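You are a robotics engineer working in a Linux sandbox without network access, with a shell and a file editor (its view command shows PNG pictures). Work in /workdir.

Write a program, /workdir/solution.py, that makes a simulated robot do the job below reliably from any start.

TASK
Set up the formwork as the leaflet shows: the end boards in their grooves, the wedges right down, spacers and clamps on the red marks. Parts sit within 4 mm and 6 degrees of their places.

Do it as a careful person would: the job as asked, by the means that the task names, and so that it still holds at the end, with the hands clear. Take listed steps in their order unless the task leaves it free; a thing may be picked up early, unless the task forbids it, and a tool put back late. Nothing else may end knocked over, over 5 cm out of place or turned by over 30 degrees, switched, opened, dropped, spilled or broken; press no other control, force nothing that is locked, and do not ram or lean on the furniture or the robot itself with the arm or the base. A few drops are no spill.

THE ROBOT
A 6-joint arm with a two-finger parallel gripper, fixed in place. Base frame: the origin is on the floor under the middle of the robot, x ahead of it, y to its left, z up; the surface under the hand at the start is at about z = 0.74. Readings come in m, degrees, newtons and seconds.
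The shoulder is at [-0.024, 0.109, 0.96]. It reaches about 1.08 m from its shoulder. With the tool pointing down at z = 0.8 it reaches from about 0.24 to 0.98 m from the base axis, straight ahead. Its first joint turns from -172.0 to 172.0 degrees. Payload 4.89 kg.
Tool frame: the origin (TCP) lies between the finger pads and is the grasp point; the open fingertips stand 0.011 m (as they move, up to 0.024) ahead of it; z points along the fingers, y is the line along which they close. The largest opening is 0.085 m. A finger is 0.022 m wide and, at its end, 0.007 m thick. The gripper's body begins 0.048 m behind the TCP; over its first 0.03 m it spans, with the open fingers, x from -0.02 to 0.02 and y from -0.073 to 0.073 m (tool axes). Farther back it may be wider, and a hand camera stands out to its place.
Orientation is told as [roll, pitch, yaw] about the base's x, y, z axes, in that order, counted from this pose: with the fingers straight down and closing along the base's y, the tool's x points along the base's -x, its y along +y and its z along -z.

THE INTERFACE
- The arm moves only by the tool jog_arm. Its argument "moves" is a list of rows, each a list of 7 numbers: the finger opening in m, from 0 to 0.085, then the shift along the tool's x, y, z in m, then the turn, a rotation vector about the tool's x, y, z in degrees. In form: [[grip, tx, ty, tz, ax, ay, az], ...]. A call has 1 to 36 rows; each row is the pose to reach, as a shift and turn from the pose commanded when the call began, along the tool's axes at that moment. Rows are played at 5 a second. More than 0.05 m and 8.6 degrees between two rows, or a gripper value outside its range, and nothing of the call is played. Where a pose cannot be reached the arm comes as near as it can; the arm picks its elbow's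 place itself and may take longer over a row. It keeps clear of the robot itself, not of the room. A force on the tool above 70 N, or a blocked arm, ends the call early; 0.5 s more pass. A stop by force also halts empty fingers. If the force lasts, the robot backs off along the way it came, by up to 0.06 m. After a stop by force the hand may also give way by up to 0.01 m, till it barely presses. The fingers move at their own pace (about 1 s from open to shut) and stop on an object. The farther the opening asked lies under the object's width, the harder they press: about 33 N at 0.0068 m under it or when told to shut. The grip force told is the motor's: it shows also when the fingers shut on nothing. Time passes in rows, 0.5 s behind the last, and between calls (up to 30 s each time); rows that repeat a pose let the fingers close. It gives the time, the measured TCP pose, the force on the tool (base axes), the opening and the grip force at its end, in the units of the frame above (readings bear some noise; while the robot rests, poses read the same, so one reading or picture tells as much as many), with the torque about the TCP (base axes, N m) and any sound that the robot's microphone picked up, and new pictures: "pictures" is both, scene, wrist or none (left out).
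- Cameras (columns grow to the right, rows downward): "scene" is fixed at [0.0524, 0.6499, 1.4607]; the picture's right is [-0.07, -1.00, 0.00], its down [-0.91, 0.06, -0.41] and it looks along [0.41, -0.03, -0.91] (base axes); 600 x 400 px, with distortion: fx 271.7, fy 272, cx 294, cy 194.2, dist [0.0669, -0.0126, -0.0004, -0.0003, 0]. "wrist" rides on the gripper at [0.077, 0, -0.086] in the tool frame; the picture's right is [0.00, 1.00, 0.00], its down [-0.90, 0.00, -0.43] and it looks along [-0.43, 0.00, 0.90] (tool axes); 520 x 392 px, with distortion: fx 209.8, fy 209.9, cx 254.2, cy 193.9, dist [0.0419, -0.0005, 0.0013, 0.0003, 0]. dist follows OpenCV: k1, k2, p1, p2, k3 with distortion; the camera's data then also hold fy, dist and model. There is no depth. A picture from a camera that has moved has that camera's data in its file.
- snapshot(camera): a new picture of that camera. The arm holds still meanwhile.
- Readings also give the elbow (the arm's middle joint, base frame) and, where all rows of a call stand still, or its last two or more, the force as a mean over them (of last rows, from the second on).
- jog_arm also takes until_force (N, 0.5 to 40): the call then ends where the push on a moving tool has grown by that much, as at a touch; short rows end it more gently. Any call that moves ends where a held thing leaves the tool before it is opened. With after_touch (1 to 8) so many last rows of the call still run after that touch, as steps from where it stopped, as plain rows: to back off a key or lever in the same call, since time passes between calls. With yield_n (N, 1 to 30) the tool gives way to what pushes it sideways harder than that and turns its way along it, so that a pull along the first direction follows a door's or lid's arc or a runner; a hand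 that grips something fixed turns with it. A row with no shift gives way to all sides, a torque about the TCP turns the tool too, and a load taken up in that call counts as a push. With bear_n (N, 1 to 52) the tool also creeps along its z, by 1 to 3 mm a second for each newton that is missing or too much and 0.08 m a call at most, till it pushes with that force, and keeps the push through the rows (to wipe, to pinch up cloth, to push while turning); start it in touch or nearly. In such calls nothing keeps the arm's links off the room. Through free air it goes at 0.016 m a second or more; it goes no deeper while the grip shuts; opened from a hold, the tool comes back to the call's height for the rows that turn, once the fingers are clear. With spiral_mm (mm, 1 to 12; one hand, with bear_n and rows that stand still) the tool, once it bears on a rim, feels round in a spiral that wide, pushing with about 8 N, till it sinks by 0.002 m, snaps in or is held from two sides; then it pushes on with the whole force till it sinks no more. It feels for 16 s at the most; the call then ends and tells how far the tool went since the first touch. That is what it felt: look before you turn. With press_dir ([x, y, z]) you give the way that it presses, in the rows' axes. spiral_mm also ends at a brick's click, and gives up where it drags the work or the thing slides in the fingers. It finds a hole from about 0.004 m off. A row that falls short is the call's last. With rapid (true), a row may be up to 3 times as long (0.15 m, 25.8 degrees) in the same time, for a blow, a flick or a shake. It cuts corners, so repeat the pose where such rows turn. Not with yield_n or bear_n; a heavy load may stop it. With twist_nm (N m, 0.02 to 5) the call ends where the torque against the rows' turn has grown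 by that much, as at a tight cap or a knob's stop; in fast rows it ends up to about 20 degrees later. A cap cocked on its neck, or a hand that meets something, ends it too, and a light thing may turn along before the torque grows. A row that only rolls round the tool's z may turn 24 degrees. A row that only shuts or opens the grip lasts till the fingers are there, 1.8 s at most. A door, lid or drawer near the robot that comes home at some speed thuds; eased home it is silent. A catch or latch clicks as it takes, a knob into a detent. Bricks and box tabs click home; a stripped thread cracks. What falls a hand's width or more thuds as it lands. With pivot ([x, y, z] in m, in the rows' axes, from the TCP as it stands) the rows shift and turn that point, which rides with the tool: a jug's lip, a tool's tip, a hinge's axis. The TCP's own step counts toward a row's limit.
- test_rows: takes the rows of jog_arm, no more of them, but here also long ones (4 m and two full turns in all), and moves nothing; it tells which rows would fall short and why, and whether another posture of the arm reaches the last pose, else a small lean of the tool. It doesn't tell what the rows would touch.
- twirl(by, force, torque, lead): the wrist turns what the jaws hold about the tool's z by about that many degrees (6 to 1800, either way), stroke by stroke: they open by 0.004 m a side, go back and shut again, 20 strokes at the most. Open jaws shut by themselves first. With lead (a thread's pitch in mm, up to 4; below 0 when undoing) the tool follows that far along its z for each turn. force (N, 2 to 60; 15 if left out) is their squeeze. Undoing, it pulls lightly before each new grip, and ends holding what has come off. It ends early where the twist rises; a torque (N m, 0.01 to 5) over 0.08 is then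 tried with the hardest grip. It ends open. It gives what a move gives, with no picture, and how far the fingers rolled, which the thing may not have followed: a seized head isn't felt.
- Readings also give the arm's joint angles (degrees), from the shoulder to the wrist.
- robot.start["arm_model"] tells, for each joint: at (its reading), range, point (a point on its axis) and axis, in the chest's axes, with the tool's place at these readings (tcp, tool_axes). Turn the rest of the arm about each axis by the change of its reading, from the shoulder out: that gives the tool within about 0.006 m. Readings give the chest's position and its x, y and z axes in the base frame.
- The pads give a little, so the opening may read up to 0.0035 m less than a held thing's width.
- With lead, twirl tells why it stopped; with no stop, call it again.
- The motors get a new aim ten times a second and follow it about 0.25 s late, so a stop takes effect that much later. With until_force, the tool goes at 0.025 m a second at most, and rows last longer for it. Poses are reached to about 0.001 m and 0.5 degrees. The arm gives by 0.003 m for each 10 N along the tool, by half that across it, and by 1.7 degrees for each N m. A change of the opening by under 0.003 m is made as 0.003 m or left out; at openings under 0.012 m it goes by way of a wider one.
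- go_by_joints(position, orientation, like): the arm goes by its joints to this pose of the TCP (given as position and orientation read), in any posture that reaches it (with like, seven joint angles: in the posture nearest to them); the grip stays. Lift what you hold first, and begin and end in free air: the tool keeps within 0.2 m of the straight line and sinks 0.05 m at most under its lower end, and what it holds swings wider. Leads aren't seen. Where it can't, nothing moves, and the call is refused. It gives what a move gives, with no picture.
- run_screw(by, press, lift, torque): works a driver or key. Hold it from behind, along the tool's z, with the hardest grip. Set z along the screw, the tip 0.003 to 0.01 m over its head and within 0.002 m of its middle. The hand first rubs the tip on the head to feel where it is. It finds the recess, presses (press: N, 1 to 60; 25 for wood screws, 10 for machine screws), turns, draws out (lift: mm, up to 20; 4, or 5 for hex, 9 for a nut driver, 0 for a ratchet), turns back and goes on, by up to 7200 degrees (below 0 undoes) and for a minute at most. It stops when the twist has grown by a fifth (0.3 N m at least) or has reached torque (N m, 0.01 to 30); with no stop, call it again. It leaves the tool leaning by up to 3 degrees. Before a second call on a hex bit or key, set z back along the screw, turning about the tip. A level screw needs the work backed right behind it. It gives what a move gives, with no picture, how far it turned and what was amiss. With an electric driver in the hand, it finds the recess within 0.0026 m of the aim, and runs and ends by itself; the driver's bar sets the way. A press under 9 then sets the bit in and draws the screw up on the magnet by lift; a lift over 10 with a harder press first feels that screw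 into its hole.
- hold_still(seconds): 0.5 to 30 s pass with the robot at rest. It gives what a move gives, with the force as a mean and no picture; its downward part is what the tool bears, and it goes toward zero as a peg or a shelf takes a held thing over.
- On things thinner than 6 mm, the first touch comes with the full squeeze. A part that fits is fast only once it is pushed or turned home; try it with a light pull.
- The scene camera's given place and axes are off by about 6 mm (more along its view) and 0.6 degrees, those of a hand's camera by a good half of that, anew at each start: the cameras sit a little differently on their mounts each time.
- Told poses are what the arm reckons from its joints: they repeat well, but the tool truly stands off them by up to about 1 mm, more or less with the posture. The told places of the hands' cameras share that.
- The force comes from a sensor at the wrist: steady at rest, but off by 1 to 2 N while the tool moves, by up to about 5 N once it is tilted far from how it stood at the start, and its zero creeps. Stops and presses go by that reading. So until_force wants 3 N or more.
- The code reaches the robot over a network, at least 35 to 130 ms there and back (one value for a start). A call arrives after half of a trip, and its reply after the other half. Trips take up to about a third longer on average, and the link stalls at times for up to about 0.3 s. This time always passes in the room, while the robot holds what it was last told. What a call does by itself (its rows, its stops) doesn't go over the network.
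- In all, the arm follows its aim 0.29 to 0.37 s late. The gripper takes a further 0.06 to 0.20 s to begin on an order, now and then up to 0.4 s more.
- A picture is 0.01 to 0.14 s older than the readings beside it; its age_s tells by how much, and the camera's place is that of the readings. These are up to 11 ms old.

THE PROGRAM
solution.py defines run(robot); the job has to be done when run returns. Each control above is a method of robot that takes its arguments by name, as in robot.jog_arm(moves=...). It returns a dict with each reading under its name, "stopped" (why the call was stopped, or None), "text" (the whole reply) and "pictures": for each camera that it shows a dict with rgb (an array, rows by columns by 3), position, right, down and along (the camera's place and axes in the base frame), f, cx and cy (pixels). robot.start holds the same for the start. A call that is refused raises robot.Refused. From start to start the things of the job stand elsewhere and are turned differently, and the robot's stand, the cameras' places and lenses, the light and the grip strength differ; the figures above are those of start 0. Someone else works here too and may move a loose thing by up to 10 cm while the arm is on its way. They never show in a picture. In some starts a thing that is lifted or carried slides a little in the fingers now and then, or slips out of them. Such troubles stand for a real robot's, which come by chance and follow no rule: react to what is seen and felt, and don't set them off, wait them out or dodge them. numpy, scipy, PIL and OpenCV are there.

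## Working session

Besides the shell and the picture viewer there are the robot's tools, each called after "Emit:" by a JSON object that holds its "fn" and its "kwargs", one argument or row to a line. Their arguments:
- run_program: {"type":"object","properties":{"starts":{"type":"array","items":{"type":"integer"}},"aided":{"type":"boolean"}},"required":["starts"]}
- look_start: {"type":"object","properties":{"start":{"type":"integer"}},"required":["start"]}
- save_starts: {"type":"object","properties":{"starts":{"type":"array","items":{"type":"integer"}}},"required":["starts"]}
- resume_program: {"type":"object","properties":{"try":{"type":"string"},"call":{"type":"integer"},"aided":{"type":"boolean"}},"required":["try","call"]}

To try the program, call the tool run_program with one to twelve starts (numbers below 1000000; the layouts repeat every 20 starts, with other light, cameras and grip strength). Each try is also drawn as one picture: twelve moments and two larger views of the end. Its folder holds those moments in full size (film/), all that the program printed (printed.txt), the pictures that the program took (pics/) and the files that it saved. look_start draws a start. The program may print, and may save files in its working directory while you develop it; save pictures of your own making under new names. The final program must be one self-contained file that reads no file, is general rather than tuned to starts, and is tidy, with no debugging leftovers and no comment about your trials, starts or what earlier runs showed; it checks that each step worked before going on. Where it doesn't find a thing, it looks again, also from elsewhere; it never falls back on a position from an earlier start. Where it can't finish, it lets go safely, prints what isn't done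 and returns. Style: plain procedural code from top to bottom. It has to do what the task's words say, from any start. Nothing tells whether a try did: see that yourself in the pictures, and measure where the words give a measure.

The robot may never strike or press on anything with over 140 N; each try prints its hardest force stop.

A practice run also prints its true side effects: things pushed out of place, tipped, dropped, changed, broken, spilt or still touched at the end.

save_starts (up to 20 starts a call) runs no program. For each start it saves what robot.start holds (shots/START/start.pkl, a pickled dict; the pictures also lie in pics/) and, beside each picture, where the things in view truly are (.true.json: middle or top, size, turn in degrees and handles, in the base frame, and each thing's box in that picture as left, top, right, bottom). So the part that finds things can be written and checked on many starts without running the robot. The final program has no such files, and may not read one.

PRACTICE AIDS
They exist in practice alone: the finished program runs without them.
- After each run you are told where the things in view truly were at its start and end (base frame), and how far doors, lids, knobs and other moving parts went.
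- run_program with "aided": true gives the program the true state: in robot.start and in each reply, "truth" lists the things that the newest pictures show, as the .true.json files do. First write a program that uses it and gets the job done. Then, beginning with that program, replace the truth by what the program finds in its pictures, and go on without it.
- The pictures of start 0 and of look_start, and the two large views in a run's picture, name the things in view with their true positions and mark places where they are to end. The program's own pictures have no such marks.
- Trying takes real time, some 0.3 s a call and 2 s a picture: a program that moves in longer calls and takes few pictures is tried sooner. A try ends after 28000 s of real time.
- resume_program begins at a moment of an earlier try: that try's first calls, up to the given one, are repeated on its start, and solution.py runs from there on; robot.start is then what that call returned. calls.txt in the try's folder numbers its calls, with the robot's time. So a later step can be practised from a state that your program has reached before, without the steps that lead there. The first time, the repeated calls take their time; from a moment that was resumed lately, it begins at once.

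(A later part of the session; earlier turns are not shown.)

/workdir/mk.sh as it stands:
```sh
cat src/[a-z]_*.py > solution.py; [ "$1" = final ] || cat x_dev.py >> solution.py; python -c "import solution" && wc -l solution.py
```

```bash
cd /workdir && cat src/f_form.py; cat t30.py
```

```text
# ---------------------------------------------------------------- the form

# The leaflet's steps. A place is a kind of part and a side of the plate.
STEPS = [(kind, side) for kind in ("side", "end", "wedge", "spacer", "bar", "pipe", "clamp") for side in (1, -1)]
NAMES = dict(side="side board", end="end board", wedge="wedge", spacer="spacer", bar="bar", pipe="pipe", clamp="clamp")

# How far above its place a part waits for the last look, and how far above it it first meets a rim.
HOVER = dict(side=32, end=82, wedge=80, spacer=82, bar=62, pipe=26, clamp=42)
ENTRY = dict(side=13, end=70, wedge=38, spacer=70, bar=10, pipe=14, clamp=30)

# How hard a part that is well in may be pushed, and how far above its place it may then be let go.
PUSH = dict(side=7, end=7, wedge=18, spacer=7, bar=7, pipe=7, clamp=12)
SHORT = dict(side=5, end=20, wedge=14, spacer=8, bar=7.5, pipe=7, clamp=18)
PRESSED = ("end", "wedge", "clamp")


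def home(place):
    """Where the leaflet puts a part."""
    kind, side = place
    return state["plate"]["pose"] @ dict(
        side=frame((0, side * 62.6, FLOOR), (0, 0, 90 + side * 90)), end=frame((side * 125, 0, FLOOR), (0, 0, 90)),
        wedge=frame((side * 38, -78.4, FLOOR + 0.3), (3.4, 0, 0)), spacer=frame((side * 85, 0, FLOOR), (0, 0, 90)),
        bar=frame((0, side * 25, FLOOR + 22.2)), pipe=frame((side * 35, 0, FLOOR)),
        clamp=frame((side * 85, 0, RIM - 30.2), (0, 0, 90)))[kind]


def part_at(place):
    return next((thing for thing in state["things"] if thing["place"] == place), None)


def on_plate(thing):
    x, y, z = carry(inv(state["plate"]["pose"]) @ thing["pose"], SHAPES[thing["kind"]]["probes"]).T
    return ((abs(x) < 182) & (y > -122) & (y < 102) & (z > FLOOR - 4)).any()


def spanning(first, last, z):
    """The level pose, at a height over the table, whose x runs through two points."""
    return frame((*(first + last)[:2] / 2, state["table"] + z), (0, 0, heading(last - first)))


def point_of(place, point):
    """A point of a set part, given as it would lie in the plate's frame if the part were right at home."""
    part = part_at(place)
    return carry(part["pose"] @ inv(home(place)) @ state["plate"]["pose"], point)


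def target(place):
    """Where to set a part so that it fits those that are set already."""
    kind, side = place
    plate = state["plate"]["pose"]
    if place == ("side", -1):
        return shifted(home(place), -2 * plate[:3, 1])
    if kind in ("end", "spacer", "clamp"):
        x, _, z = carry(inv(plate), home(place)[:3, 3])
        first, last = (point_of(("side", s), (x, s * 58, RIM)) for s in BOTH)
        if kind == "end":
            return spanning(first, last, z)
        return shifted(home(place), plate[:3, 1] * carry(inv(plate), (first + last) / 2)[1])
    if kind == "bar":
        pose = spanning(*(point_of(("spacer", s), (s * 85, side * 25, FLOOR + 22)) for s in BOTH), FLOOR + 22.2)
        return pose @ frame((-carry(inv(plate), pose[:3, 3])[0], 0, 0))
    return home(place)


def goals_for(place):
    """The poses in which a part may be let go at its place, each with the way in and a cost.

    The back board and the wedges go in aslant, along the rail and the blocks. A spacer may be let
    go on one edge, leaning inward so that the knuckles clear the end board, and a wedge part way down.
    """
    kind, side = place
    plate, pose = state["plate"]["pose"], target(place)
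    way = plate[:3, :3] @ (0, -0.09 if kind == "wedge" or place == ("side", 1) else 0, 1)
    variants = [(pose, 0, 0)]
    if kind == "spacer":
        edge = plate @ frame((side * 74, 0, FLOOR))
        variants += [(edge @ frame((side * lean / 12, 0, 0), (0, -side * lean, 0)) @ inv(edge) @ pose, 0, lean / 6) for lean in range(6, 25, 3)]
    if kind == "wedge":
        variants += [(shifted(pose, way * short), short, 2 + short / 4) for short in (6, 12)]
    return [dict(pose=each, rest=pose, way=way, hover=HOVER[kind] - short, entry=ENTRY[kind] - short,
                 spare=0 if short else 12, cost=cost, place=place)
            for variant, short, cost in variants for each in alike(kind, variant)]


def offset(kind, pose, wanted):
    """How far a part is off a pose, in mm at its middle and in degrees, and its pose as named nearest to that."""
    named = max(alike(kind, pose), key=lambda each: np.trace(wanted[:3, :3].T @ each[:3, :3]))
    middle, axis = SHAPES[kind]["middle"], dict(bar=0, pipe=2).get(kind)
    turn = norm(turn_of(inv(wanted) @ named))
    if axis is not None:
        turn = np.degrees(np.arcsin(min(1, norm(np.cross(wanted[:3, axis], named[:3, axis])))))
    return norm(carry(named, middle) - carry(wanted, middle)), turn, named


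# ---------------------------------------------------------------- putting a part down on the way

# The ways of resting on the bench, from the one nearest to a part's place to the farthest. A fallen
# part is stood up by turning it about the closing line, which for most goes by way of its end.
STAGES = dict(
    side=[[UPRIGHT], [ON_END], FALLEN["side"]], end=[[UPRIGHT], [ON_END], [spin(x=90)]],
    wedge=[[UPRIGHT], [spin(x=86.6)], [spin(x=180)], [ON_END]], spacer=[[UPRIGHT], [ON_END], FALLEN["spacer"]],
    bar=[[UPRIGHT]], pipe=[[UPRIGHT], [ON_END]], clamp=[[UPRIGHT], [ON_END], FALLEN["clamp"]])


def free_spot(*but):
    """The freest spot of the bench in front of the plate, at an easy reach."""
    plate, things = state["plate"]["pose"], obstacles(*but)
    worth = {}
    for x in range(-440, 441, 30):
        for y in range(-330, 1, 30):
            spot = carry(plate, (x, y, 0))
            room = min(gap(np.array([[*spot[:2], spot[2] + 15, 0]]), things, 220), y + 440)
            worth[tuple(spot)] = room - abs(norm(spot[:2]) - 580) / 5 - 1000 * (not 430 < norm(spot[:2]) < 760)
    return max(worth, key=worth.get)


def stops_at(spot, thing, turns):
    """The poses that a part has room for on a spot of the bench, resting in some ways and turned every way."""
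    poses = [frame(spot, (0, 0, yaw)) @ resting(thing["kind"], turn) for turn in turns for yaw in range(0, 360, 30)]
    return [pose for pose in poses if gap(body_of(thing["kind"], pose), obstacles(thing)) > 15]


def stop_goals(kind, pose, cost):
    return [dict(pose=each, rest=each, way=np.array([0, 0, 1.0]), hover=25, entry=0, spare=12, cost=cost, place=None)
            for each in alike(kind, pose)]


def spare_goals(thing):
    """Goals on a free spot for a part that is merely to be out of the hand or out of the way."""
    kind, spot = thing["kind"], free_spot(thing)
    return [goal for stage, turns in enumerate(STAGES[kind]) for pose in stops_at(spot, thing, turns)
            for goal in stop_goals(kind, pose, 6 * stage)]


def plan_for(thing, goals):
    """The best grasp of a part, and its goals: the given ones, and stops from which it can be taken anew for them."""
    kind, pose, spot = thing["kind"], thing["pose"], free_spot(thing)
    plan = best_grasp(thing, goals, odd=True)
    for turns in STAGES[kind]:
        bound = plan["cost"] if plan else 150
        stops, settings = [], {}
        for thing["pose"] in stops_at(spot, thing, turns) if bound > 22 else ():
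            onward = best_grasp(thing, goals, min([bound - 10] + [stop["cost"] - 4 for stop in stops]), True, settings)
            stops += stop_goals(kind, thing["pose"], onward["cost"] + 10) if onward else []
        thing["pose"], goals = pose, goals + stops
        plan = (stops and best_grasp(thing, goals, bound, odd=True)) or plan
    return plan, goals


def free_without(thing, others):
    """Whether a part could be taken if some others were out of the way."""
    everything, goals = state["things"], spare_goals(thing)
    state["things"] = obstacles(*others)
    plan = best_grasp(thing, goals, 150, odd=True)
    state["things"] = everything
    return plan is not None


def plan_drag(thing):
    """Where to press on a part and how far to draw it so that it can be grasped, or else has more room, as (tool, move)."""
    kind, pose, others, shape = thing["kind"], thing["pose"], obstacles(thing), SHAPES[thing["kind"]]
    tops = carry(pose, shape["skin"][shape["facing"] @ pose[2, :3] > 0.5])
    tops = tops[np.argsort(norm((tops - middle_of(thing))[:, :2], axis=1))][:30:4]
    tools = [frame(top, (0, 0, heading(top))) @ spin(y=-lean) @ spin(z=yaw) @ DOWN @ frame((0, 0, -fingertip(0)))
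             for top in tops for lean in (0, 25) for yaw in (0, 45, -45, 90)]
    tools = [tool for tool in tools if pose_cost([tool, raised(tool, 30)], 0, others) < np.inf]
    goals, settings, best, bound = spare_goals(thing), {}, None, np.inf
    for move in np.vstack([at_height(circle(length, corners=12), 0) for length in (30, 60, 100)]):
        shares = (0.25, 0.5, 0.75, 1)
        if any(overlaps(kind, shifted(pose, move * share), others) for share in shares):
            continue
        tool = next((tool for tool in tools if pose_cost([shifted(tool, move * share) for share in shares], 0, others) < np.inf), None)
        if tool is None:
            continue
        thing["pose"] = shifted(pose, move)
        plan = best_grasp(thing, goals, min(bound, 150), True, settings)
        cramped = 200 - gap(body_of(kind, thing["pose"]), others) + abs(norm(middle_of(thing)[:2]) - 580) / 4
        cost = (plan["cost"] if plan else cramped) + norm(move) / 20
        if cost < bound:
            best, bound = (tool, move), cost
    thing["pose"] = pose
    return best


src=open('t20.py').read(); src=src[:src.rindex("if __name__")]
src=src.replace("        t['pose']=None\n","""        if not r0:
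            g0=backed(tool,LOOK); print('goal',g0[:3,3],heading(g0[:3,3]),norm(g0[:2,3]),g0[:3,2],carry(inv(PL(n)),middle_of(t)),{k:v for k,v in posture(g0).items() if k!='balls'})
            for up in (0,20,50,100,160): print(up,[round(clearance(shifted(raised(g0,up),-s*g0[:3,3]*(1,1,0)),plan['opening'],obstacles())) for s in (-.1,0,.03,.07,.13,.2)])
        t['pose']=None
""")
exec(src)
for s in range(3): sim(2,'side',FALLEN['side'][0],np.random.default_rng(s))
```

```bash
cd /workdir && cat src/g_task.py
```

```text
# ---------------------------------------------------------------- looking around

SURVEY = [(-300, 130), (-480, 30), (-330, -80), (0, -230), (300, -180), (480, -120), (480, 80), (300, 20), (250, 240), (430, 260)]
SECOND_SURVEY = [(500, 300), (330, 330), (130, 180), (380, 130), (540, -10), (400, -290), (170, -250), (-130, -280),
                 (-430, -230), (-500, 200), (-330, 300), (-130, 180)]


def add_thing(kind, pose=None):
    state["things"].append(dict(kind=kind, pose=pose, place=None, last=None, searches=0))
    return state["things"][-1]


def find_plate(first):
    """Finds the plate in the scene picture, else with the hand camera from high up."""
    views = [first]
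    for swing in (None, 20, 60, -20, -60):
        if swing is not None:
            travel(spin(z=swing) @ frame((480, 0, state["table"] + 340)) @ DOWN, 85)
            views = [snap("scene"), snap()]
        poses = [fit("plate", guess @ spin(z=turn), views, doubt=(20, 20, 6, 0.5, 0.5, 5), reaches=(3, 2, 1.5))
                 for guess in guesses("plate", UPRIGHT, views, (frame((0, 0, state["table"])), 100, 900, -700, 900), 4) for turn in (0, 180)]
        pose = max(poses, key=lambda each: rate("plate", each, views)[0], default=None)
        if pose is not None and rate("plate", pose, views)[0] > 0.58:
            return frame((*pose[:2, 3], state["table"]), (0, 0, heading(pose[:3, 0])))
    raise Trouble("the base plate was not found")


def measure_plate():
    """Looks at the plate from several sides, which also calibrates the hand camera."""
    plate = state["plate"]
    middle = carry(plate["pose"], (0, 0, FLOOR))
    views = []
    for turn, away, pitch in ((0, 300, 10), (0, 230, -15), (90, 250, -12), (150, 270, 15), (-90, 250, -12)):
        views += view_of(middle, heading(middle) - 12 + turn, away, [pitch])
    if len(views) < 3:
        raise Trouble("the base plate is out of reach")
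    state["bias"] = reading_bias(views)
    calibrate(plate, views)
    if rate("plate", plate["pose"], views)[0] < 0.6:
        raise Trouble("the base plate could not be measured")
    state["table"] = plate["pose"][2, 3]
    return views


def views_round(spot, away, most=5):
    """Takes pictures of a spot from above and from round about."""
    views, yaw = [], heading(spot)
    aside = np.cross((0, 0, 130), spot) / norm(spot[:2])
    for shift, turn, pitches in ((0, -70, (-10, -20, 0)), (0, 0, (-20, -30, -40)), (0, 70, (-10, -20, 0)), (0, 150, (-10, 0)),
                                 (0, 20, (10, 0)), (1, 0, (0, -15, -30)), (-1, 0, (0, -15, -30)), (0, 0, (-45,))):
        if len(views) < most:
            views += view_of(spot + shift * aside, yaw + turn, away, pitches)
    return views


def likeliest(views, spot, hint=(None, None)):
    """Of the things that lack a pose, the one that pictures round a spot bear out best, as (merit, kind, pose)."""
    known, rated, plate = obstacles(), [(0, None, None)], state["plate"]["pose"]
    areas = [(frame((*spot[:2], state["table"])), -230, 230, -230, 230)]
    if norm(spot[:2] - plate[:2, 3]) < 350:
        areas.append((raised(plate, FLOOR), -150, 150, -120, 70))
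    for kind in filter(lacking, SHAPES) if len(views) > 2 else ():
        rests = [USUAL[kind]] + [resting(kind, turn) for turn in FALLEN.get(kind, ())]
        poses = [pose for rest in rests for area in areas for pose, _ in candidates(kind, rest, views, area, 6)]
        poses += [fit(kind, home(place), views, known, (2, 2, 0.15, 0.02, 0.02, 2)) for place in STEPS if place[0] == kind and len(areas) > 1]
        rated += [(merit(kind, pose, views, known), kind, pose) for pose in poses if not overlaps(kind, pose, known)]
        if kind in NAMES:
            poses = any_way(kind, views, spot, [hint[1]] * (hint[0] == kind))
            rated += [(merit(kind, pose, views, known) - 0.04, kind, pose) for pose in poses]
    return max(rated, key=lambda entry: entry[0])


def hunt(spot):
    """Looks round a spot for things that lack a pose, and makes sure of each from close by."""
    wide = views_round(np.r_[spot[:2], state["table"] + 20], 340)
    review(wide, 400)
    while lacking():
        worth, kind, pose = likeliest(wide, spot)
        for _ in range(3):
            if worth < 0.3:
                return
            centre = carry(pose, SHAPES[kind]["middle"])
            close = views_round(centre, 190 + 0.8 * SHAPES[kind]["radius"])
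            review(close)
            worth, kind, pose = likeliest(close if len(close) > 3 else close + wide, centre, (kind, pose))
            if kind is None or norm(carry(pose, SHAPES[kind]["middle"]) - centre) < 110:
                break
        else:
            return
        if worth < 0.45:
            return
        thing = min(lacking(kind), key=lambda each: np.inf if each["last"] is None else norm(each["last"] - centre))
        thing["pose"] = pose
        check_grooves(thing, close, 0)


def find_things(views=()):
    """Looks for what has no pose: round where it was last, in the form, all over the bench, then from other sides."""
    plate = state["plate"]["pose"]

    def hunt_for(things):
        for thing in things:
            if thing["pose"] is None and thing["last"] is not None:
                hunt(thing["last"])

    for thing in lacking():
        thing["searches"] += 1
    hunt_for(lacking())
    views = list(views)
    for spots in (SURVEY, SECOND_SURVEY):
        if lacking():
            views += [view for spot in spots for view in view_of(carry(plate, (*spot, 0)))]
            review(views, 450)
            hunt_for(search(views, (plate, -620, 640, -400, 440)))
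    for spot in ((0, 0), (-330, 50), (330, -100), (330, 150), (0, 200), (0, -250)):
        if lacking():
            hunt(carry(plate, (*spot, 0)))


def survey():
    """Finds the plate, the leaflet and all parts."""
    state["plate"] = add_thing("plate", find_plate(make_view(state["robot"].start["pictures"]["scene"])))
    wall = add_thing("wall", state["plate"]["pose"])
    views = measure_plate()
    plate = wall["pose"] = state["plate"]["pose"]
    add_thing("leaflet")
    for x in (0, -150, 150):
        if lacking("leaflet"):
            views += view_of(carry(plate, (x, 200, 0)), away=400)
            search(views, (plate, -300, 300, 200, 420))
    if lacking("leaflet"):
        raise Trouble("the leaflet, which the arm has to keep clear of, was not found")
    for kind in ["stand", "rack"] + [kind for kind, _ in STEPS]:
        add_thing(kind)
    find_things(views)


def refit_set(thing, views):
    """Refits a part that is set: right down where it was let go, unless the pictures clearly show it standing higher."""
    kind, others, start = thing["kind"], obstacles(thing), thing["let_go"]
    pivot = frame(carry(start, SHAPES[kind]["middle"]), turn_of(state["plate"]["pose"]))
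    slack = 0.3 if kind == "end" else 2.5
    down = fit(kind, start, views, others, (slack, slack, 0.03, 0.03, 0.03, slack), pivot, (4, 3, 2, 1.5))
    best = evidence(kind, down, views, others) * 1.15 + 5, down
    for rise in (4, 9, 15) if kind in PRESSED else ():
        high = fit(kind, raised(start, rise), views, others, (1, 1, 3, 2, 1, 1), pivot, (4, 3, 2, 1.5))
        if high[2, 3] > down[2, 3] + 2.5:
            best = max(best, (evidence(kind, high, views, others), high), key=lambda option: option[0])
    thing["pose"] = best[1]
    check_grooves(thing, views, 8)
    edges, _, amount = rate(kind, thing["pose"], views, others)
    if amount > 0.3 and edges < 0.25:
        lose(thing)


def inspect():
    """Looks into the form from two places and refits the parts that are set; those not seen there lose their place."""
    plate = state["plate"]["pose"]
    views = [view for x in (50, -50) for view in view_of(carry(plate, (x, -5, FLOOR)), heading(plate[:3, 1]), 255, [12])]
    if not views:
        raise Trouble("the form cannot be seen")
    for view in views:
        view["told"] = inv(drift(view, [state["plate"]], obstacles(state["plate"]))) @ view["told"]
    for thing in obstacles():
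        if thing["place"]:
            refit_set(thing, views)
    review(views)


# ---------------------------------------------------------------- taking and setting a part

def take(plan, goals):
    """Looks at a part from close by, grasps it and lifts it."""
    thing, missing = plan["thing"], len(lacking())
    for _ in range(3):
        tool = thing["pose"] @ plan["turn"] @ plan["grasp"]
        wide = clearance(backed(tool, LOOK), 85, obstacles()) > 10
        travel(backed(tool, LOOK), 85 if wide else plan["opening"])
        review([snap()])
        if len(lacking()) > missing:
            raise Trouble("things are not where they were")
        seen = thing["pose"] @ plan["turn"] @ plan["grasp"]
        if is_near(seen, tool, 5, 5) and clearance(seen, plan["opening"], obstacles(thing)) > 0.8:
            break
        plan = best_grasp(thing, goals, odd=True)
        if plan is None:
            raise Trouble("the part cannot be reached")
    else:
        raise Trouble("the part does not stay in one place")
    lift = max(45, state["table"] + RIM + 12 - carry(thing["pose"], SHAPES[thing["kind"]]["corners"])[:, 2].min()) if on_plate(thing) else 0
    lose(thing)
    play([backed(seen, LOOK)], plan["opening"])
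    if not creep(backed(seen, 35), 6, 5) or not creep(seen, 5, 3):
        raise Trouble("the fingers met something on the way to the part")
    play([seen], 0)
    if not -4.5 < state["opening"] - plan["width"] < 2.5:
        raise Trouble("the fingers did not close on the part")
    miss = inv(state["tool"]) @ seen
    pose = frame(miss[:3, 3] * (1, 0, 1)) @ inv(plan["grasp"])
    state["held"] = dict(thing=thing, width=plan["width"], pose=pose, grasped=pose)
    if not lift:
        slide(raised(seen, 45))
    elif not creep(raised(seen, lift), 20, 4):
        check_hold()
        creep(seen, 5)
        let_go(None)
        raise Trouble("the part is stuck")


def surprise(change, usual, jump, scale):
    """What speaks against a change: it is either within the usual play, or a jump."""
    return min((change / usual) ** 2 / 2, jump + abs(change) / scale)


def find_in_hand(view, touched):
    """The held part's pose in a picture. It may have sunk between the pads, or swung about them, chiefly after a touch."""
    held, tool = state["held"], view["tool"]
    kind = held["thing"]["kind"]
    pads = tool @ frame((0, 0, fingertip(held["width"]) - 8)) @ spin(y=np.degrees(np.arctan2(-tool[2, 0], -tool[2, 2])))

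    def against(pose, before):
        change = inv(pads) @ pose @ inv(tool @ before) @ pads
        aside, _, down = change[:3, 3]
        return (surprise(aside, 1.2, 2, 1) + surprise(down, 1, 1 if touched or down > 0 else 4, 8)
                + surprise(turn_of(change)[1], 1, 1 if touched else 2.5, 8)) * (3 if kind == "bar" else 1)

    starts = [(held["grasped"], 0, 0)] + [(held["pose"], sink, swing) for sink in (0, 2.5, 5, 8, 11, 15, -3, -7)
                                          for swing in (0, -3, 3, -6, 6, -10, 10, -15, 15, -21, 21, -28, 28)]
    poses = [fit_held(kind, pads @ frame((0, 0, sink), (0, swing, 0)) @ inv(pads) @ tool @ start, view, pads,
                      (0.8, 0.5, 1.5 if sink else 0.5, 0.8, 1.5 if swing else 0.4, 0.5), (5, 3, 2)) for start, sink, swing in starts]
    return max(poses, key=lambda pose: held_evidence(kind, pose, view) - min(against(pose, held["pose"]), against(pose, held["grasped"]) + 0.5))


def look_at_load(touched=False):
    """Takes a picture and finds how the part lies in the fingers; gives the picture with the part left out."""
    held, view = state["held"], snap()
    check_hold()
    kind, pose = held["thing"]["kind"], find_in_hand(view, touched)
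    if support(view, kind, pose).mean() < 0.3:
        raise Trouble("the part in the fingers was not made out")
    held["pose"] = inv(view["tool"]) @ pose
    for piece in SHAPES[kind]["pieces"]:
        blank(view, carry(pose, piece), 3)
    return view


def choose_goal(goals):
    """The goal that suits the part as it lies in the fingers; once chosen, a goal is kept if it can be."""
    held = state["held"]
    goal = best_setting(held["pose"], held["width"], goals, obstacles())[1]
    if goal is None:
        raise Trouble("the part cannot be set as it lies in the fingers")
    goal["cost"] = min(each["cost"] for each in goals) - 2
    return goal


def line_up(goals, touched):
    """Brings the held part right over one of its goals; gives that goal and the part's pose there, as the arm reckons it."""
    for _ in range(5):
        goal = choose_goal(goals)
        tool = shifted(goal["pose"], goal["way"] * goal["hover"]) @ inv(state["held"]["pose"])
        if not is_near(state["aim"], tool, 60, 12):
            travel(raised(tool, 30))
            look_at_load(touched)
            continue
        slide(tool)
        view = look_at_load(touched)
        form = [thing for thing in obstacles() if thing["place"] or thing["kind"] == "plate"]
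        pose = drift(view, form, ()) @ goal["pose"] if goal["place"] else goal["pose"]
        if is_near(tool, shifted(pose, goal["way"] * goal["hover"]) @ inv(state["held"]["pose"]), 3, 2):
            return goal, pose
    raise Trouble("the part does not keep still in the fingers")


def steer(tool):
    """Goes down to a pose, and again while the readings put the held part's corners more than a hair beside it."""
    corners = carry(state["held"]["pose"], SHAPES[state["held"]["thing"]["kind"]]["corners"])
    for detour in ((0, 0, 0), (1.5, 0.7, 3), (-0.7, -1.5, 3)):
        play([shifted(tool, detour)] * 2 + [tool] * 2)
        errors = carry(state["tool"], corners) - carry(tool, corners)
        if norm(errors[corners[:, 2] > np.median(corners[:, 2]) - 1, :2].mean(0)) < 0.5:
            return


def lower(goal, pose):
    """Lowers the held part till it bears, with more force once it is well in; gives how far it stays above its goal."""
    tool = pose @ inv(state["held"]["pose"])
    if goal["place"]:
        steer(shifted(tool, goal["way"] * min(goal["hover"] - 4, goal["entry"] + 8)))
    if creep(shifted(tool, -goal["way"] * min(3, goal["spare"])), 4) and goal["spare"]:
        creep(shifted(tool, -goal["way"] * goal["spare"]), 4, 1.5)
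    if 1.5 < state["tool"][2, 3] - tool[2, 3] < goal["entry"] - 9:
        creep(shifted(tool, -2 * goal["way"]), PUSH[state["held"]["thing"]["kind"]], 1.5)
    return state["tool"][2, 3] - tool[2, 3]


def let_go(pose):
    """Opens the fingers a little and draws them back; the part is expected at a pose."""
    held = state["held"]
    play([state["aim"]], held["width"] + RELEASE)
    held["thing"].update(pose=pose, let_go=pose)
    state["held"] = None
    slide(backed(state["aim"], 30))


def set_down(goals):
    """Carries the held part to the goal that suits it and lets it go there, trying beside it if it catches on a rim."""
    thing, plate = state["held"]["thing"], state["plate"]["pose"]
    for attempt, aside in enumerate(((0, 0), (0.7, -0.7), (-0.7, 0.7), (-1.2, -0.7), (1.2, 0.7))):
        goal, pose = line_up(goals, attempt > 0)
        height = lower(goal, shifted(pose, plate[:3, :2] @ aside))
        check_hold()
        if height < (SHORT[thing["kind"]] if goal["place"] else 22):
            let_go(goal["rest"])
            thing["place"] = goal["place"]
            return
        slide(shifted(state["aim"], goal["way"] * (goal["hover"] - height)))
    raise Trouble("the part does not go in")


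def put_away():
    """Puts the held part down on a free spot, by touch alone."""
    held = state["held"]
    low = headroom(bulk(state["aim"], state["opening"], (held["thing"]["kind"], held["pose"])))
    if low < 100:
        creep(raised(state["aim"], 110 - low), 20, 4)
    goal = choose_goal(spare_goals(held["thing"]))
    tool = goal["pose"] @ inv(held["pose"])
    travel(raised(tool, 50))
    put_down(70)


def put_down(most):
    """Lowers the held part till it bears, and lets it go there."""
    creep(raised(state["aim"], -most), 4)
    state["held"]["thing"]["last"] = state["tool"][:3, 3]
    let_go(None)


def free_hand():
    """After trouble: puts a held part away, or else opens the fingers and draws back."""
    held = state["held"]
    if held is not None:
        play([state["aim"]] * 4)
    if still_held():
        put_away()
        return
    if held is not None:
        held["thing"]["last"], state["held"] = state["tool"][:3, 3], None
    if state["grip"] == 0:
        play([state["aim"]], state["opening"] + 12)
    if headroom(bulk(state["aim"], state["opening"], None)) < 110:
        play(glide(state["aim"], backed(state["aim"], 45), 10))


def press(thing):
    """Pushes a part down with the shut fingertips."""
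    top = carry(thing["pose"], (0, 0, 2 * SHAPES[thing["kind"]]["middle"][2]))
    plate = state["plate"]["pose"]
    tool = frame(top + (0, 0, fingertip(0)), (0, 0, heading(plate[:3, 1]))) @ DOWN
    travel(raised(tool, 22), 0)
    creep(raised(tool, -16), 20)
    slide(raised(state["aim"], 30))


def drag(thing, tool, move):
    """Presses on a part with the shut fingertips and draws it along."""
    travel(raised(tool, 25), 0)
    lose(thing)
    if not creep(raised(tool, -8), 4) and state["tool"][2, 3] < tool[2, 3] + 8:
        creep(raised(state["aim"], -3), 20)
        creep(shifted(state["aim"], move), 20, 4)
    slide(raised(state["aim"], 35))


def sits(part, place, shift, turn):
    off = offset(place[0], part["pose"], home(place))
    return off[0] < shift and off[1] < turn and off[2][2, 3] < home(place)[2, 3] + 0.8 * shift


def is_home(place, strict=False):
    part = part_at(place)
    return part is not None and sits(part, place, *((3.2, 4.5) if strict else (4, 6)))


def move_part(parts, goals):
    """Takes the handiest of some parts to one of some goals, or to a stop on the way; tells whether one could be taken."""
    plans = [(plan, goals) for thing in parts if (plan := best_grasp(thing, goals, 20))]
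    plans = plans or [option for thing in parts if (option := plan_for(thing, goals))[0]]
    if not plans:
        return False
    plan, goals = min(plans, key=lambda option: option[0]["cost"])
    take(plan, goals)
    set_down(goals)
    thing = plan["thing"]
    if thing["place"]:
        inspect()
    else:
        review(views_round(middle_of(thing), 200 + SHAPES[thing["kind"]]["radius"], 3), 450)
    return True


def set_after(place):
    """The parts that are set and belong to later steps than a place."""
    return [part for other in STEPS[STEPS.index(place):] if other[0] != place[0] and (part := part_at(other))]


def loose_parts():
    return [thing for thing in obstacles() if thing["kind"] in NAMES and not thing["place"]]


def make_room(thing):
    """For a part that cannot be taken: moves a neighbour away, undoes the last step or drags the part; tells whether one could be done."""
    body = body_of(thing["kind"], thing["pose"])
    near = [other for other in loose_parts() if other is not thing and gap(body, [other], 70) < 70]
    near.sort(key=lambda other: gap(body, [other], 70))
    built = [part for place in STEPS[::-1] if (part := part_at(place)) and part is not thing]
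    for away, first in [([other], [other]) for other in near] + [(near, near), (near + built, built[:1])]:
        if first and free_without(thing, away) and any(move_part([other], spare_goals(other)) for other in first):
            return True
    plan = plan_drag(thing)
    if plan is not None:
        drag(thing, *plan)
    return plan is not None


def fill(place):
    """One move toward filling a place: what is in the way goes first, then the part is set or pressed home."""
    kind, part = place[0], part_at(place)
    strays = sorted(filter(on_plate, loose_parts()), key=lambda thing: -middle_of(thing)[2])
    for thing in strays:
        for other in STEPS:
            if other[0] == thing["kind"] and not part_at(other) and sits(thing, other, 3.2, 4.5):
                pose = offset(other[0], thing["pose"], home(other))[2]
                thing.update(place=other, pose=pose, let_go=pose)
                return
    if part is not None and kind in PRESSED and part["pose"][2, 3] > home(place)[2, 3] + 2:
        press(part)
        inspect()
        return
    for thing in strays + set_after(place)[-1:]:
        if move_part([thing], goals_for(place) if thing["kind"] == kind and not part and not set_after(place) else spare_goals(thing)):
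            return
    if any(make_room(thing) for thing in strays):
        return
    parts = [part] if part else [thing for thing in loose_parts() if thing["kind"] == kind]
    if not parts:
        raise Trouble("none was found")
    if not move_part(parts, goals_for(place)) and not any(make_room(thing) for thing in parts):
        raise Trouble("it cannot be taken as it lies")


def assemble():
    """Works on the first place that isn't filled, till all are. After trouble it frees the hand and looks anew."""
    tries, troubled = dict.fromkeys(STEPS, 0), False
    while True:
        place = next((each for each in STEPS if not is_home(each, tries[each] < 4 and not set_after(each))), None)
        if place is None and not troubled:
            return
        place = place or STEPS[-1]
        tries[place] += 1
        if tries[place] > 30:
            raise Trouble(f"the {NAMES[place[0]]} did not come to sit right")
        try:
            if troubled:
                free_hand()
            if any(thing["searches"] < 2 or thing["kind"] == place[0] for thing in lacking()):
                find_things()
            if troubled:
                inspect()
            else:
                fill(place)
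            troubled = False
        except FAILURES as trouble:
            print(f"{NAMES[place[0]]}: {trouble}")
            troubled = True


def give_up():
    """Leaves the hand empty and clear of the work."""
    for step in (free_hand, lambda: still_held() and put_down(300)):
        try:
            step()
        except FAILURES as trouble:
            print("While letting go:", trouble)


def run(robot):
    state.clear()
    state.update(robot=robot, mount=np.eye(4), bias=np.zeros(3), table=740.0, things=[], held=None, grip=85.0)
    learn_arm(robot.start)
    note(robot.start)
    state["aim"] = state["tool"]
    try:
        survey()
        assemble()
    except FAILURES as trouble:
        print("Stopped:", trouble)
        give_up()
    undone = [NAMES[place[0]] for place in STEPS if not is_home(place)]
    print("Not done: " + ", ".join(undone) if undone else "The formwork is set up.")
```

```bash
cd /workdir && cat t20.py; cat t29.py; cat x_dev.py; cat ed.py; grep -n "def posture" -A45 src/a_shapes.py
```

```text
src=open('t5.py').read(); exec(src[:src.index("if __name__")])
def sim(n,kind,turn,rng,pose=None):
    S=pickle.load(open(f'shots/{n}/start.pkl','rb')); learn_arm(S)
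    plate=dict(kind='plate',pose=PL(n),place=None)
    state.update(table=740.,plate=plate,held=None,things=[plate,dict(kind='wall',pose=PL(n),place=None)]+scene_things(n))
    want=(kind,-1)
    for place in STEPS:
        C=sorted([t for t in state['things'] if t['kind']==place[0] and not t['place']],key=lambda t:-t['pose'][2,2])
        if not C: C=[dict(kind=place[0],place=None,pose=home(place))]; state['things']+=C
        t=C[0]
        if place==want: break
        t.update(pose=home(place),place=place)
    if turn is not None:
        p0=t['pose'][:2,3].copy()
        for i in range(200):
            sh=rng.uniform(0,.7); p=p0*(1-sh)+PL(n)[:2,3]*sh+rng.normal(0,25+i,2)
            T=frame((*p,740),(0,0,rng.uniform(0,360)))@resting(kind,turn)
            if gap(np.insert(carry(T,np.vstack([SHAPES[kind]['probes'],SHAPES[kind]['core']])),3,0,1),obstacles(t))>2: break
        t['pose']=T
    out=[]; t0=time.time()
    for step in range(5):
        plan,G=plan_for(t,goals_for(want))
        if plan is None: out.append('NONE'); break
        tool=t['pose']@plan['turn']@plan['grasp']; c,g=best_setting(inv(plan['grasp']),plan['width'],G,obstacles(t)); tp=g['pose']@plan['grasp']
        r0=route(looking(carry(PL(n),(0,0,0)),heading(PL(n)[:3,1]),255,12),backed(tool,LOOK),plan['opening'])
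        t['pose']=None
        r=route(raised(tool,45),raised(shifted(tp,g['way']*g['hover']),30),plan['width'],(kind,inv(plan['grasp'])))
        out.append(f"c{plan['cost']:.0f} w{plan['width']:.0f} {slant(tool):.0f}/{slant(tp):.0f} {plan['grasp'][:3,3].round()}->{'home' if g['place'] else g['pose'][2,:3].round()+0}"+('' if r else ' NOROUTE')+('' if r0 else ' NOROUTE0'))
        t['pose']=g['rest']
        if g['place']: break
    print(n,kind,None if turn is None else turn_of(turn).round(),' | '.join(out),f'{time.time()-t0:.0f}s',flush=True)
if __name__=='__main__':
    rng=np.random.default_rng(int(sys.argv[1]))
    for kind in sys.argv[2].split(','):
        if kind.isdigit(): sim(int(kind),'wedge',None,rng); continue
        for turn in FALLEN[kind]: sim(int(rng.integers(20)),kind,turn,rng)
src=open('t20.py').read()
src=src.replace("if plan is None: out.append('NONE'); break","""if plan is None:
            NAMES.update(side=1,end=1,wedge=1,spacer=1,bar=1,pipe=1,clamp=1)
            near=sorted((round(gap(body_of(kind,t['pose']),[o],99)),o['kind']) for o in obstacles(t))[:2]
            d=plan_drag(t); out.append(f"NONE {near} spare={bool(best_grasp(t,spare_goals(t),150,True))} drag={d and d[1]}")
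            if not d: break
            t['pose']=shifted(t['pose'],d[1]); continue""").replace('range(5)','range(7)')
exec(src)


import sys, pickle, time, traceback, copy
np.set_printoptions(precision=1, suppress=True, linewidth=200)
LOG, TXT, WALL = [], [], [0, 0]
_print = print
def print(*a):
    if sys.exc_info()[0] not in (None, Trouble): say('Error', traceback.format_exc())
    say('PRINT', *a); state['prints'] = state.get('prints', 0) + ('slipped' not in a[0]); state['slips'] = state.get('slips', 0) + ('slipped' in a[0])
    if 'slipped' in a[0]: return
    if 'set up' in a[0] or 'Not done' in a[0]: _print(*a, state['slips'], 'slips', state['prints'] - 1, 'other')
    if state['prints'] == LIMIT and 'Not done' not in a[0] and 'Stopped' not in a[0]: raise RuntimeError('enough trouble')
LIMIT = 9
KEEP = ()
DROPS = 3
DICE = np.random.default_rng(int(time.time() * 1000) % 100000)
def say(*a):
    TXT.append(f"[{state.get('reply', {}).get('clock', 0):.0f} c{state.get('calls', 0)} p{len(LOG)}] " + ' '.join(str(x) for x in a))
def loc(T):
    L = inv(state['plate']['pose']) @ T
    return f"{L[:3, 3]} {Rotation.from_matrix(L[:3, :3]).as_euler('xyz', degrees=True)}"
def six(T): return f"{T[:3, 3]}{turn_of(T)}"
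def hook(name, after=None, before=None):
    f = globals()[name]
    def g(*a, **k):
        ctx = before(*a, **k) if before else None
        r = f(*a, **k)
        if after: after(r, ctx, *a, **k)
        return r
    globals()[name] = g
class Spy:
    def __init__(self, robot): self.r = robot; self.start = robot.start; self.Refused = robot.Refused
    def jog_arm(self, **k):
        state['calls'] = state.get('calls', 0) + 1
        h = state['held']
        if h and 'fate' not in h: h['fate'] = int(DICE.integers(2, 45)) if DROPS > state.get('drops', 0) and DICE.random() < 0.25 and not any(l in KEEP for l in [h['thing']['kind']]) else 10 ** 6
        if h and state['grip'] == 0 and h['fate'] < len(k['moves']) and 'until_force' not in k:
            n = h['fate']; h['fate'] = 10 ** 6; state['drops'] = state.get('drops', 0) + 1
            rows = [list(x) for x in k['moves'][:n + 3]]
            for x in rows[n:]: x[0] = min(0.085, h['width'] / 1000 + 0.007)
            self.r.jog_arm(moves=rows); r = dict(self.r.jog_arm(moves=[[0] * 7])); state['calls'] += 1
            r['stopped'] = 'test drop'; say('DROP', h['thing']['kind'], r['width']); return r
        if h and 'until_force' not in k: h['fate'] -= len(k['moves'])
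        t = time.time(); r = self.r.jog_arm(**k); WALL[0] += time.time() - t
        odd = [l for l in r['text'].split('\n') if ':' not in l or 'sound' in l or 'hear' in l]
        if not r['stopped'] and ('short' in r['text'] or 'reach' in r['text']): say('SHORT', r['text'][:300])
        if (r['stopped'] and 'as much as was asked' not in r['stopped']) or odd: say('STOP', r['stopped'], odd, r['width'], r['force'])
        return r
    def snapshot(self, **k):
        state['calls'] = state.get('calls', 0) + 1
        t = time.time(); r = self.r.snapshot(**k); WALL[1] += time.time() - t; h = state['held']
        LOG.append(dict(pic=r['pictures'][k['camera']], camera=k['camera'], tool=state['tool'], opening=state['opening'], truth=r.get('truth'), mount=state['mount'], bias=state['bias'], table=state['table'], calls=state['calls'], grip=state['grip'],
                        things=[dict(t) for t in state['things']], held=h and dict(h, thing=dict(h['thing']))))
        return r
hook('fill', before=lambda p: say('=== fill', p))
hook('search', after=lambda r, c, *a, **k: say('search', f'{time.process_time() - c[1]:.0f}s', *[f"\n      {t['kind']} {loc(t['pose'])}" for t in c[0] if t['pose'] is not None and (len(c[0]) < 6 or abs(t['pose'][2, 2]) < 0.9)], 'lacking', [t['kind'] for t in lacking()]), before=lambda *a, **k: (lacking(), time.process_time()))
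hook('take', before=lambda plan, goals: say('take', plan['thing']['kind'], lie(plan['thing']['kind'], plan['thing']['pose']), 'cost %.1f' % plan['cost'], 'grasp', plan['grasp'][:3, 3], 'slant %.0f' % slant(plan['thing']['pose'] @ plan['turn'] @ plan['grasp']), plan['width'], plan['opening']),
     after=lambda r, c, *a: say('  taken', state['opening'], state['reply']['grip_force'], state['force']))
hook('review', before=lambda *a: [(t, t['pose']) for t in obstacles()],
     after=lambda r, c, *a: [say('  review', t['kind'], 'LOST ' + loc(p) if t['pose'] is None else six(inv(p) @ t['pose'])) for t, p in c if t['pose'] is None or norm(t['pose'][:3, 3] - p[:3, 3]) > 2.5])
hook('look_at_load', before=lambda *a: state['held']['pose'], after=lambda r, c, *a: (norm((inv(c) @ state['held']['pose'])[:3, 3]) > 1.2 or norm(turn_of(inv(c) @ state['held']['pose'])) > 1) and say('  inhand', six(inv(c) @ state['held']['pose'])))
hook('line_up', after=lambda r, c, *a: say('  lined', (inv(r[0]['pose']) @ r[1])[:3, 3], 'goal', r[0]['place'] or lie(state['held']['thing']['kind'], r[0]['pose']), 'slant %.0f' % slant(state['tool'])))
hook('steer', before=lambda t: state['calls'], after=lambda r, c, t: say('  steer', state['calls'] - c, six(inv(t @ state['held']['pose']) @ state['tool'] @ state['held']['pose'])))
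hook('creep', after=lambda r, c, g, f, *a: r or f == 4 or say('  touch', f, '%.1f short' % norm(state['tool'][:3, 3] - g[:3, 3]), state['force']))
hook('lower', after=lambda r, c, goal, pose: say('  lower', '%.1f' % r, six(inv(pose) @ state['tool'] @ state['held']['pose']), state['force']))
hook('inspect', before=lambda: [(t, t['pose']) for t in obstacles() if t['place']],
     after=lambda r, c: [say('  inspect', t['kind'], 'LOST' if t['pose'] is None else f"{t['place']} {six(inv(home(t['place'])) @ t['pose'])}") for t, p in c if t['pose'] is None or norm(t['pose'][:3, 3] - p[:3, 3]) > 0.7 or not t.get('told') and not t.update(told=1)])
def lie(kind, p):
    l = inv(state['plate']['pose']) @ p
    return f"{carry(l, SHAPES[kind]['middle'])} up{[round(float(x), 2) for x in l[2, :3]]}"
hook('hunt', before=lambda s: say('hunt', carry(inv(state['plate']['pose']), s)[:2], [t['kind'] for t in lacking()]))
hook('likeliest', after=lambda r, c, v, s, *a: say('  likeliest', len(v), '%.2f' % r[0], r[1], r[1] and lie(r[1], r[2])))
hook('put_away', before=lambda: say('put_away'))
hook('drag', before=lambda t, tool, m: say('drag', t['kind'], lie(t['kind'], t['pose']), m))
hook('make_room', before=lambda t: say('make_room', t['kind'], lie(t['kind'], t['pose'])))
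MOVES = 2
def mislead(place):
    L = [t for t in loose_parts() if t['kind'] == place[0] and not on_plate(t)]
    if len(L) and state.get('moves', 0) < MOVES and DICE.random() < 0.15:
        t = L[DICE.integers(len(L))]
        for _ in range(50):
            m = frame(middle_of(t)); a = DICE.uniform(0, 6.3); p = shifted(m @ spin(z=DICE.uniform(-25, 25)) @ inv(m) @ t['pose'], DICE.uniform(8, 100) * np.array([cos(a), sin(a), 0]))
            if gap(body_of(t['kind'], p), obstacles(t)) > 3 and on_bench(t['kind'], p):
                say('DROP (moved)', t['kind'], lie(t['kind'], t['pose']), '->', lie(t['kind'], p)); t['pose'] = p; state['moves'] = state.get('moves', 0) + 1; break
hook('fill', before=mislead)
hook('press', before=lambda t: say('press', t['kind']))
_run = run
def run(robot):
    try:
        _run(Spy(robot))
    except Exception:
        _print(traceback.format_exc()[-60:]); say(traceback.format_exc())
    finally:
        for p in STEPS:
            if part_at(p): say('END', p, six(inv(home(p)) @ part_at(p)['pose']))
        say('cpu', round(time.process_time()), 'wall jog/snap', np.round(WALL))
        open('trace.txt', 'w').write('\n'.join(TXT) + '\n')
        pickle.dump(dict(log=LOG, plate=state.get('plate'), things=state['things']), open('log.pkl', 'wb'))
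import re
def sub(f,a,b,n=1):
    f=f if '/' in f or f.endswith('.py') else [x for x in __import__('glob').glob('src/*.py') if x.startswith('src/'+f)][0]
    s=open(f).read(); assert s.count(a)>=1,(f,a); open(f,'w').write(s.replace(a,b) if n==0 else s.replace(a,b,n))
def redef(name,new):
    import glob
    for f in glob.glob('src/*.py'):
        s=open(f).read(); m=re.search(r'^def '+name+r'\(.*?(?=^\S|\Z)',s,re.S|re.M)
        m=re.search(r'^def '+name+r'\([^\n]*\n(?:(?:[ \t][^\n]*)?\n)*',s,re.M)
        if m:
            open(f,'w').write(s[:m.start()]+(new.strip('\n')+'\n\n\n' if new.strip() else '')+s[m.end():]); return
    raise Exception(name)
245:def posture(tool):
246-    """The arm's swing, wrist roll, elbow bend and link balls at a tool pose; None if out of reach."""
247-    arm = state["arm"]
248-    wrist = tool[:3, 3] - arm["hand"] * tool[:3, 2]
249-    x, y, z = wrist - arm["base"]
250-    if hypot(x, y) < 330:
251-        return None
252-    swing = atan2(y, x) - asin(arm["offset"] / hypot(x, y))
253-    plane = np.array([[cos(swing), sin(swing), 0], [-sin(swing), cos(swing), 0], [0, 0, 1]])
254-    axes = plane @ tool[:3, :3]
255-    if hypot(axes[0, 2], axes[2, 2]) < 0.4:
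256-        return None
257-    link = np.array([-axes[2, 2], 0, axes[0, 2]]) / hypot(axes[0, 2], axes[2, 2])
258-    ahead, up = plane[0, :2] @ (x, y) - arm["wrist"] * link[0], z - arm["wrist"] * link[2]
259-    span, upper, fore = hypot(ahead, up), arm["upper"], arm["fore"]
260-    bend = degrees(acos(max(-1, min(1, (span ** 2 - upper ** 2 - fore ** 2) / (2 * upper * fore)))))
261-    roll = degrees(atan2(link @ axes[:, 1], -link @ axes[:, 0]))
262-    if not 20 < bend < 150 or abs(roll) > 165:
263-        return None
264-    rise = atan2(up, ahead) + acos((span ** 2 + upper ** 2 - fore ** 2) / (2 * span * upper))
265-    elbow, end = np.array([upper * cos(rise), 0, upper * sin(rise)]), np.array([ahead, 0, up])
266-    meets_body = swing > 0 and elbow[0] * sin(swing) < -75
267-    if meets_body or degrees(atan2(link[2], link[0]) - atan2(up - elbow[2], ahead - elbow[0])) > 105:
268-        return None
269-    centres = [wrist, wrist - arm["wrist"] * link @ plane, *arm["base"] + (elbow + np.outer((0.5, 0.75, 1), end - elbow)) @ plane]
270-    return dict(swing=degrees(swing), roll=roll, bend=bend, balls=np.column_stack([centres, (62, 62, 58, 58, 58)]))
271-
272-
```

```bash
cd /workdir && sh mk.sh && export OMP_NUM_THREADS=1 OPENBLAS_NUM_THREADS=1 && time python t30.py; cat t5.py
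```

```text
1995 solution.py
goal [ 36.67 482.36 968.59] 85.6526602209159 483.747111967365 [ 0.3   0.53 -0.79] [-230.  -270.   149.8] {'swing': 83.91654784022704, 'roll': 19.383909930110732, 'bend': 137.52953230669678}
0 [-9, 26, 39, 40, -100, -100]
20 [-9, 26, 39, 40, -100, -100]
50 [-9, 26, 39, -100, -100, -100]
100 [4, -100, -100, -100, -100, -100]
160 [40, -100, -100, -100, -100, -100]
2 side [90.  0.  0.] c37 w70 30/60 [ 7. 12. 35.]->[1. 0. 0.] | c11 w21 38/52 [11.  0. 67.]->home NOROUTE0 4s
goal [ 36.67 482.36 968.59] 85.6526602209159 483.7471119673649 [ 0.3   0.53 -0.79] [-230.  -270.   149.8] {'swing': 83.91654784022704, 'roll': 19.383909930110732, 'bend': 137.52953230669678}
0 [-9, 26, 39, 40, -100, -100]
20 [-9, 26, 39, 40, -100, -100]
50 [-9, 26, 39, -100, -100, -100]
100 [4, -100, -100, -100, -100, -100]
160 [40, -100, -100, -100, -100, -100]
2 side [90.  0.  0.] c36 w70 30/60 [-7. 12. 35.]->[-1.  0.  0.] | c11 w21 38/52 [11.  0. 67.]->home NOROUTE0 4s
goal [ 36.67 482.36 968.59] 85.6526602209159 483.7471119673649 [ 0.3   0.53 -0.79] [-230.  -270.   149.8] {'swing': 83.91654784022704, 'roll': 19.383909930110732, 'bend': 137.52953230669678}
0 [-9, 26, 39, 40, -100, -100]
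20 [-9, 26, 39, 40, -100, -100]
50 [-9, 26, 39, -100, -100, -100]
100 [4, -100, -100, -100, -100, -100]
160 [40, -100, -100, -100, -100, -100]
2 side [90.  0.  0.] c45 w70 30/60 [-67.  12.  35.]->[-1.  0.  0.] | c11 w21 38/52 [11.  0. 67.]->home NOROUTE0 4s
exec(open('h.py').read())
def scene_things(n):
    L=[json.load(open(f))['things'] for f in glob.glob(f'shots/{n}/pics/*.true.json')]
    TT=truth_things(L)
    for t in TT:
        t['place']=None
        if t['tilt']>10:
            c=np.array(t['raw']['centre'])*1000
            t['pose']=frame((*c[:2],740),(0,0,t['raw']['yaw']))@resting('wedge',FALLEN['wedge'][0 if c[2]<750 else 1])
    B=[t for t in TT if t['kind']=='bar']
    if len(B)==2 and not any(t['kind']=='rack' for t in TT):
        T=B[0]['pose'].copy(); T[:2,3]=(B[0]['pose'][:2,3]+B[1]['pose'][:2,3])/2; T[2,3]=740; TT.append(dict(kind='rack',pose=T,place=None))
    return TT
if __name__=='__main__':
  for n in map(int,sys.argv[1:]):
    S=pickle.load(open(f'shots/{n}/start.pkl','rb')); learn_arm(S)
    plate=dict(kind='plate',pose=PL(n),place=None)
    state.update(table=740.,plate=plate,held=None,things=[plate,dict(kind='wall',pose=PL(n),place=None)]+scene_things(n))
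    out=[]; t0=time.time()
    for place in STEPS:
        k=place[0]; G=goals_for(place); best=None
        C=[t for t in state['things'] if t['kind']==k and not t['place']]
        for t in C: best=best_grasp(t,G,best['cost'] if best else np.inf) or best
        if best:
            t=best['thing']; tool=t['pose']@best['turn']@best['grasp']; c,g=best_setting(inv(best['grasp']),best['width'],G,obstacles(t)); tp=g['pose']@best['grasp']
            old=t['pose']; t['pose']=None
            r=route(raised(tool,45),raised(shifted(tp,g['way']*g['hover']),30),best['width'],(k,inv(best['grasp'])))
            out.append(f"{k[:2]} {best['cost']:.0f}/{slant(tool):.0f}/{slant(tp):.0f}/{best['opening']-best['width']:.0f}"+('' if r else ' NOROUTE'))
        else:
            out.append(f'{k} NONE({len(C)})'); t=C[0] if C else dict(kind=k)
            if not C: state['things'].append(t)
        t.update(pose=home(place),place=place)
    print(n,'|'.join(out).replace('/16|','|'),f'{time.time()-t0:.0f}s',flush=True)
real	0m13.074s
user	0m12.207s
sys	0m0.070s
```

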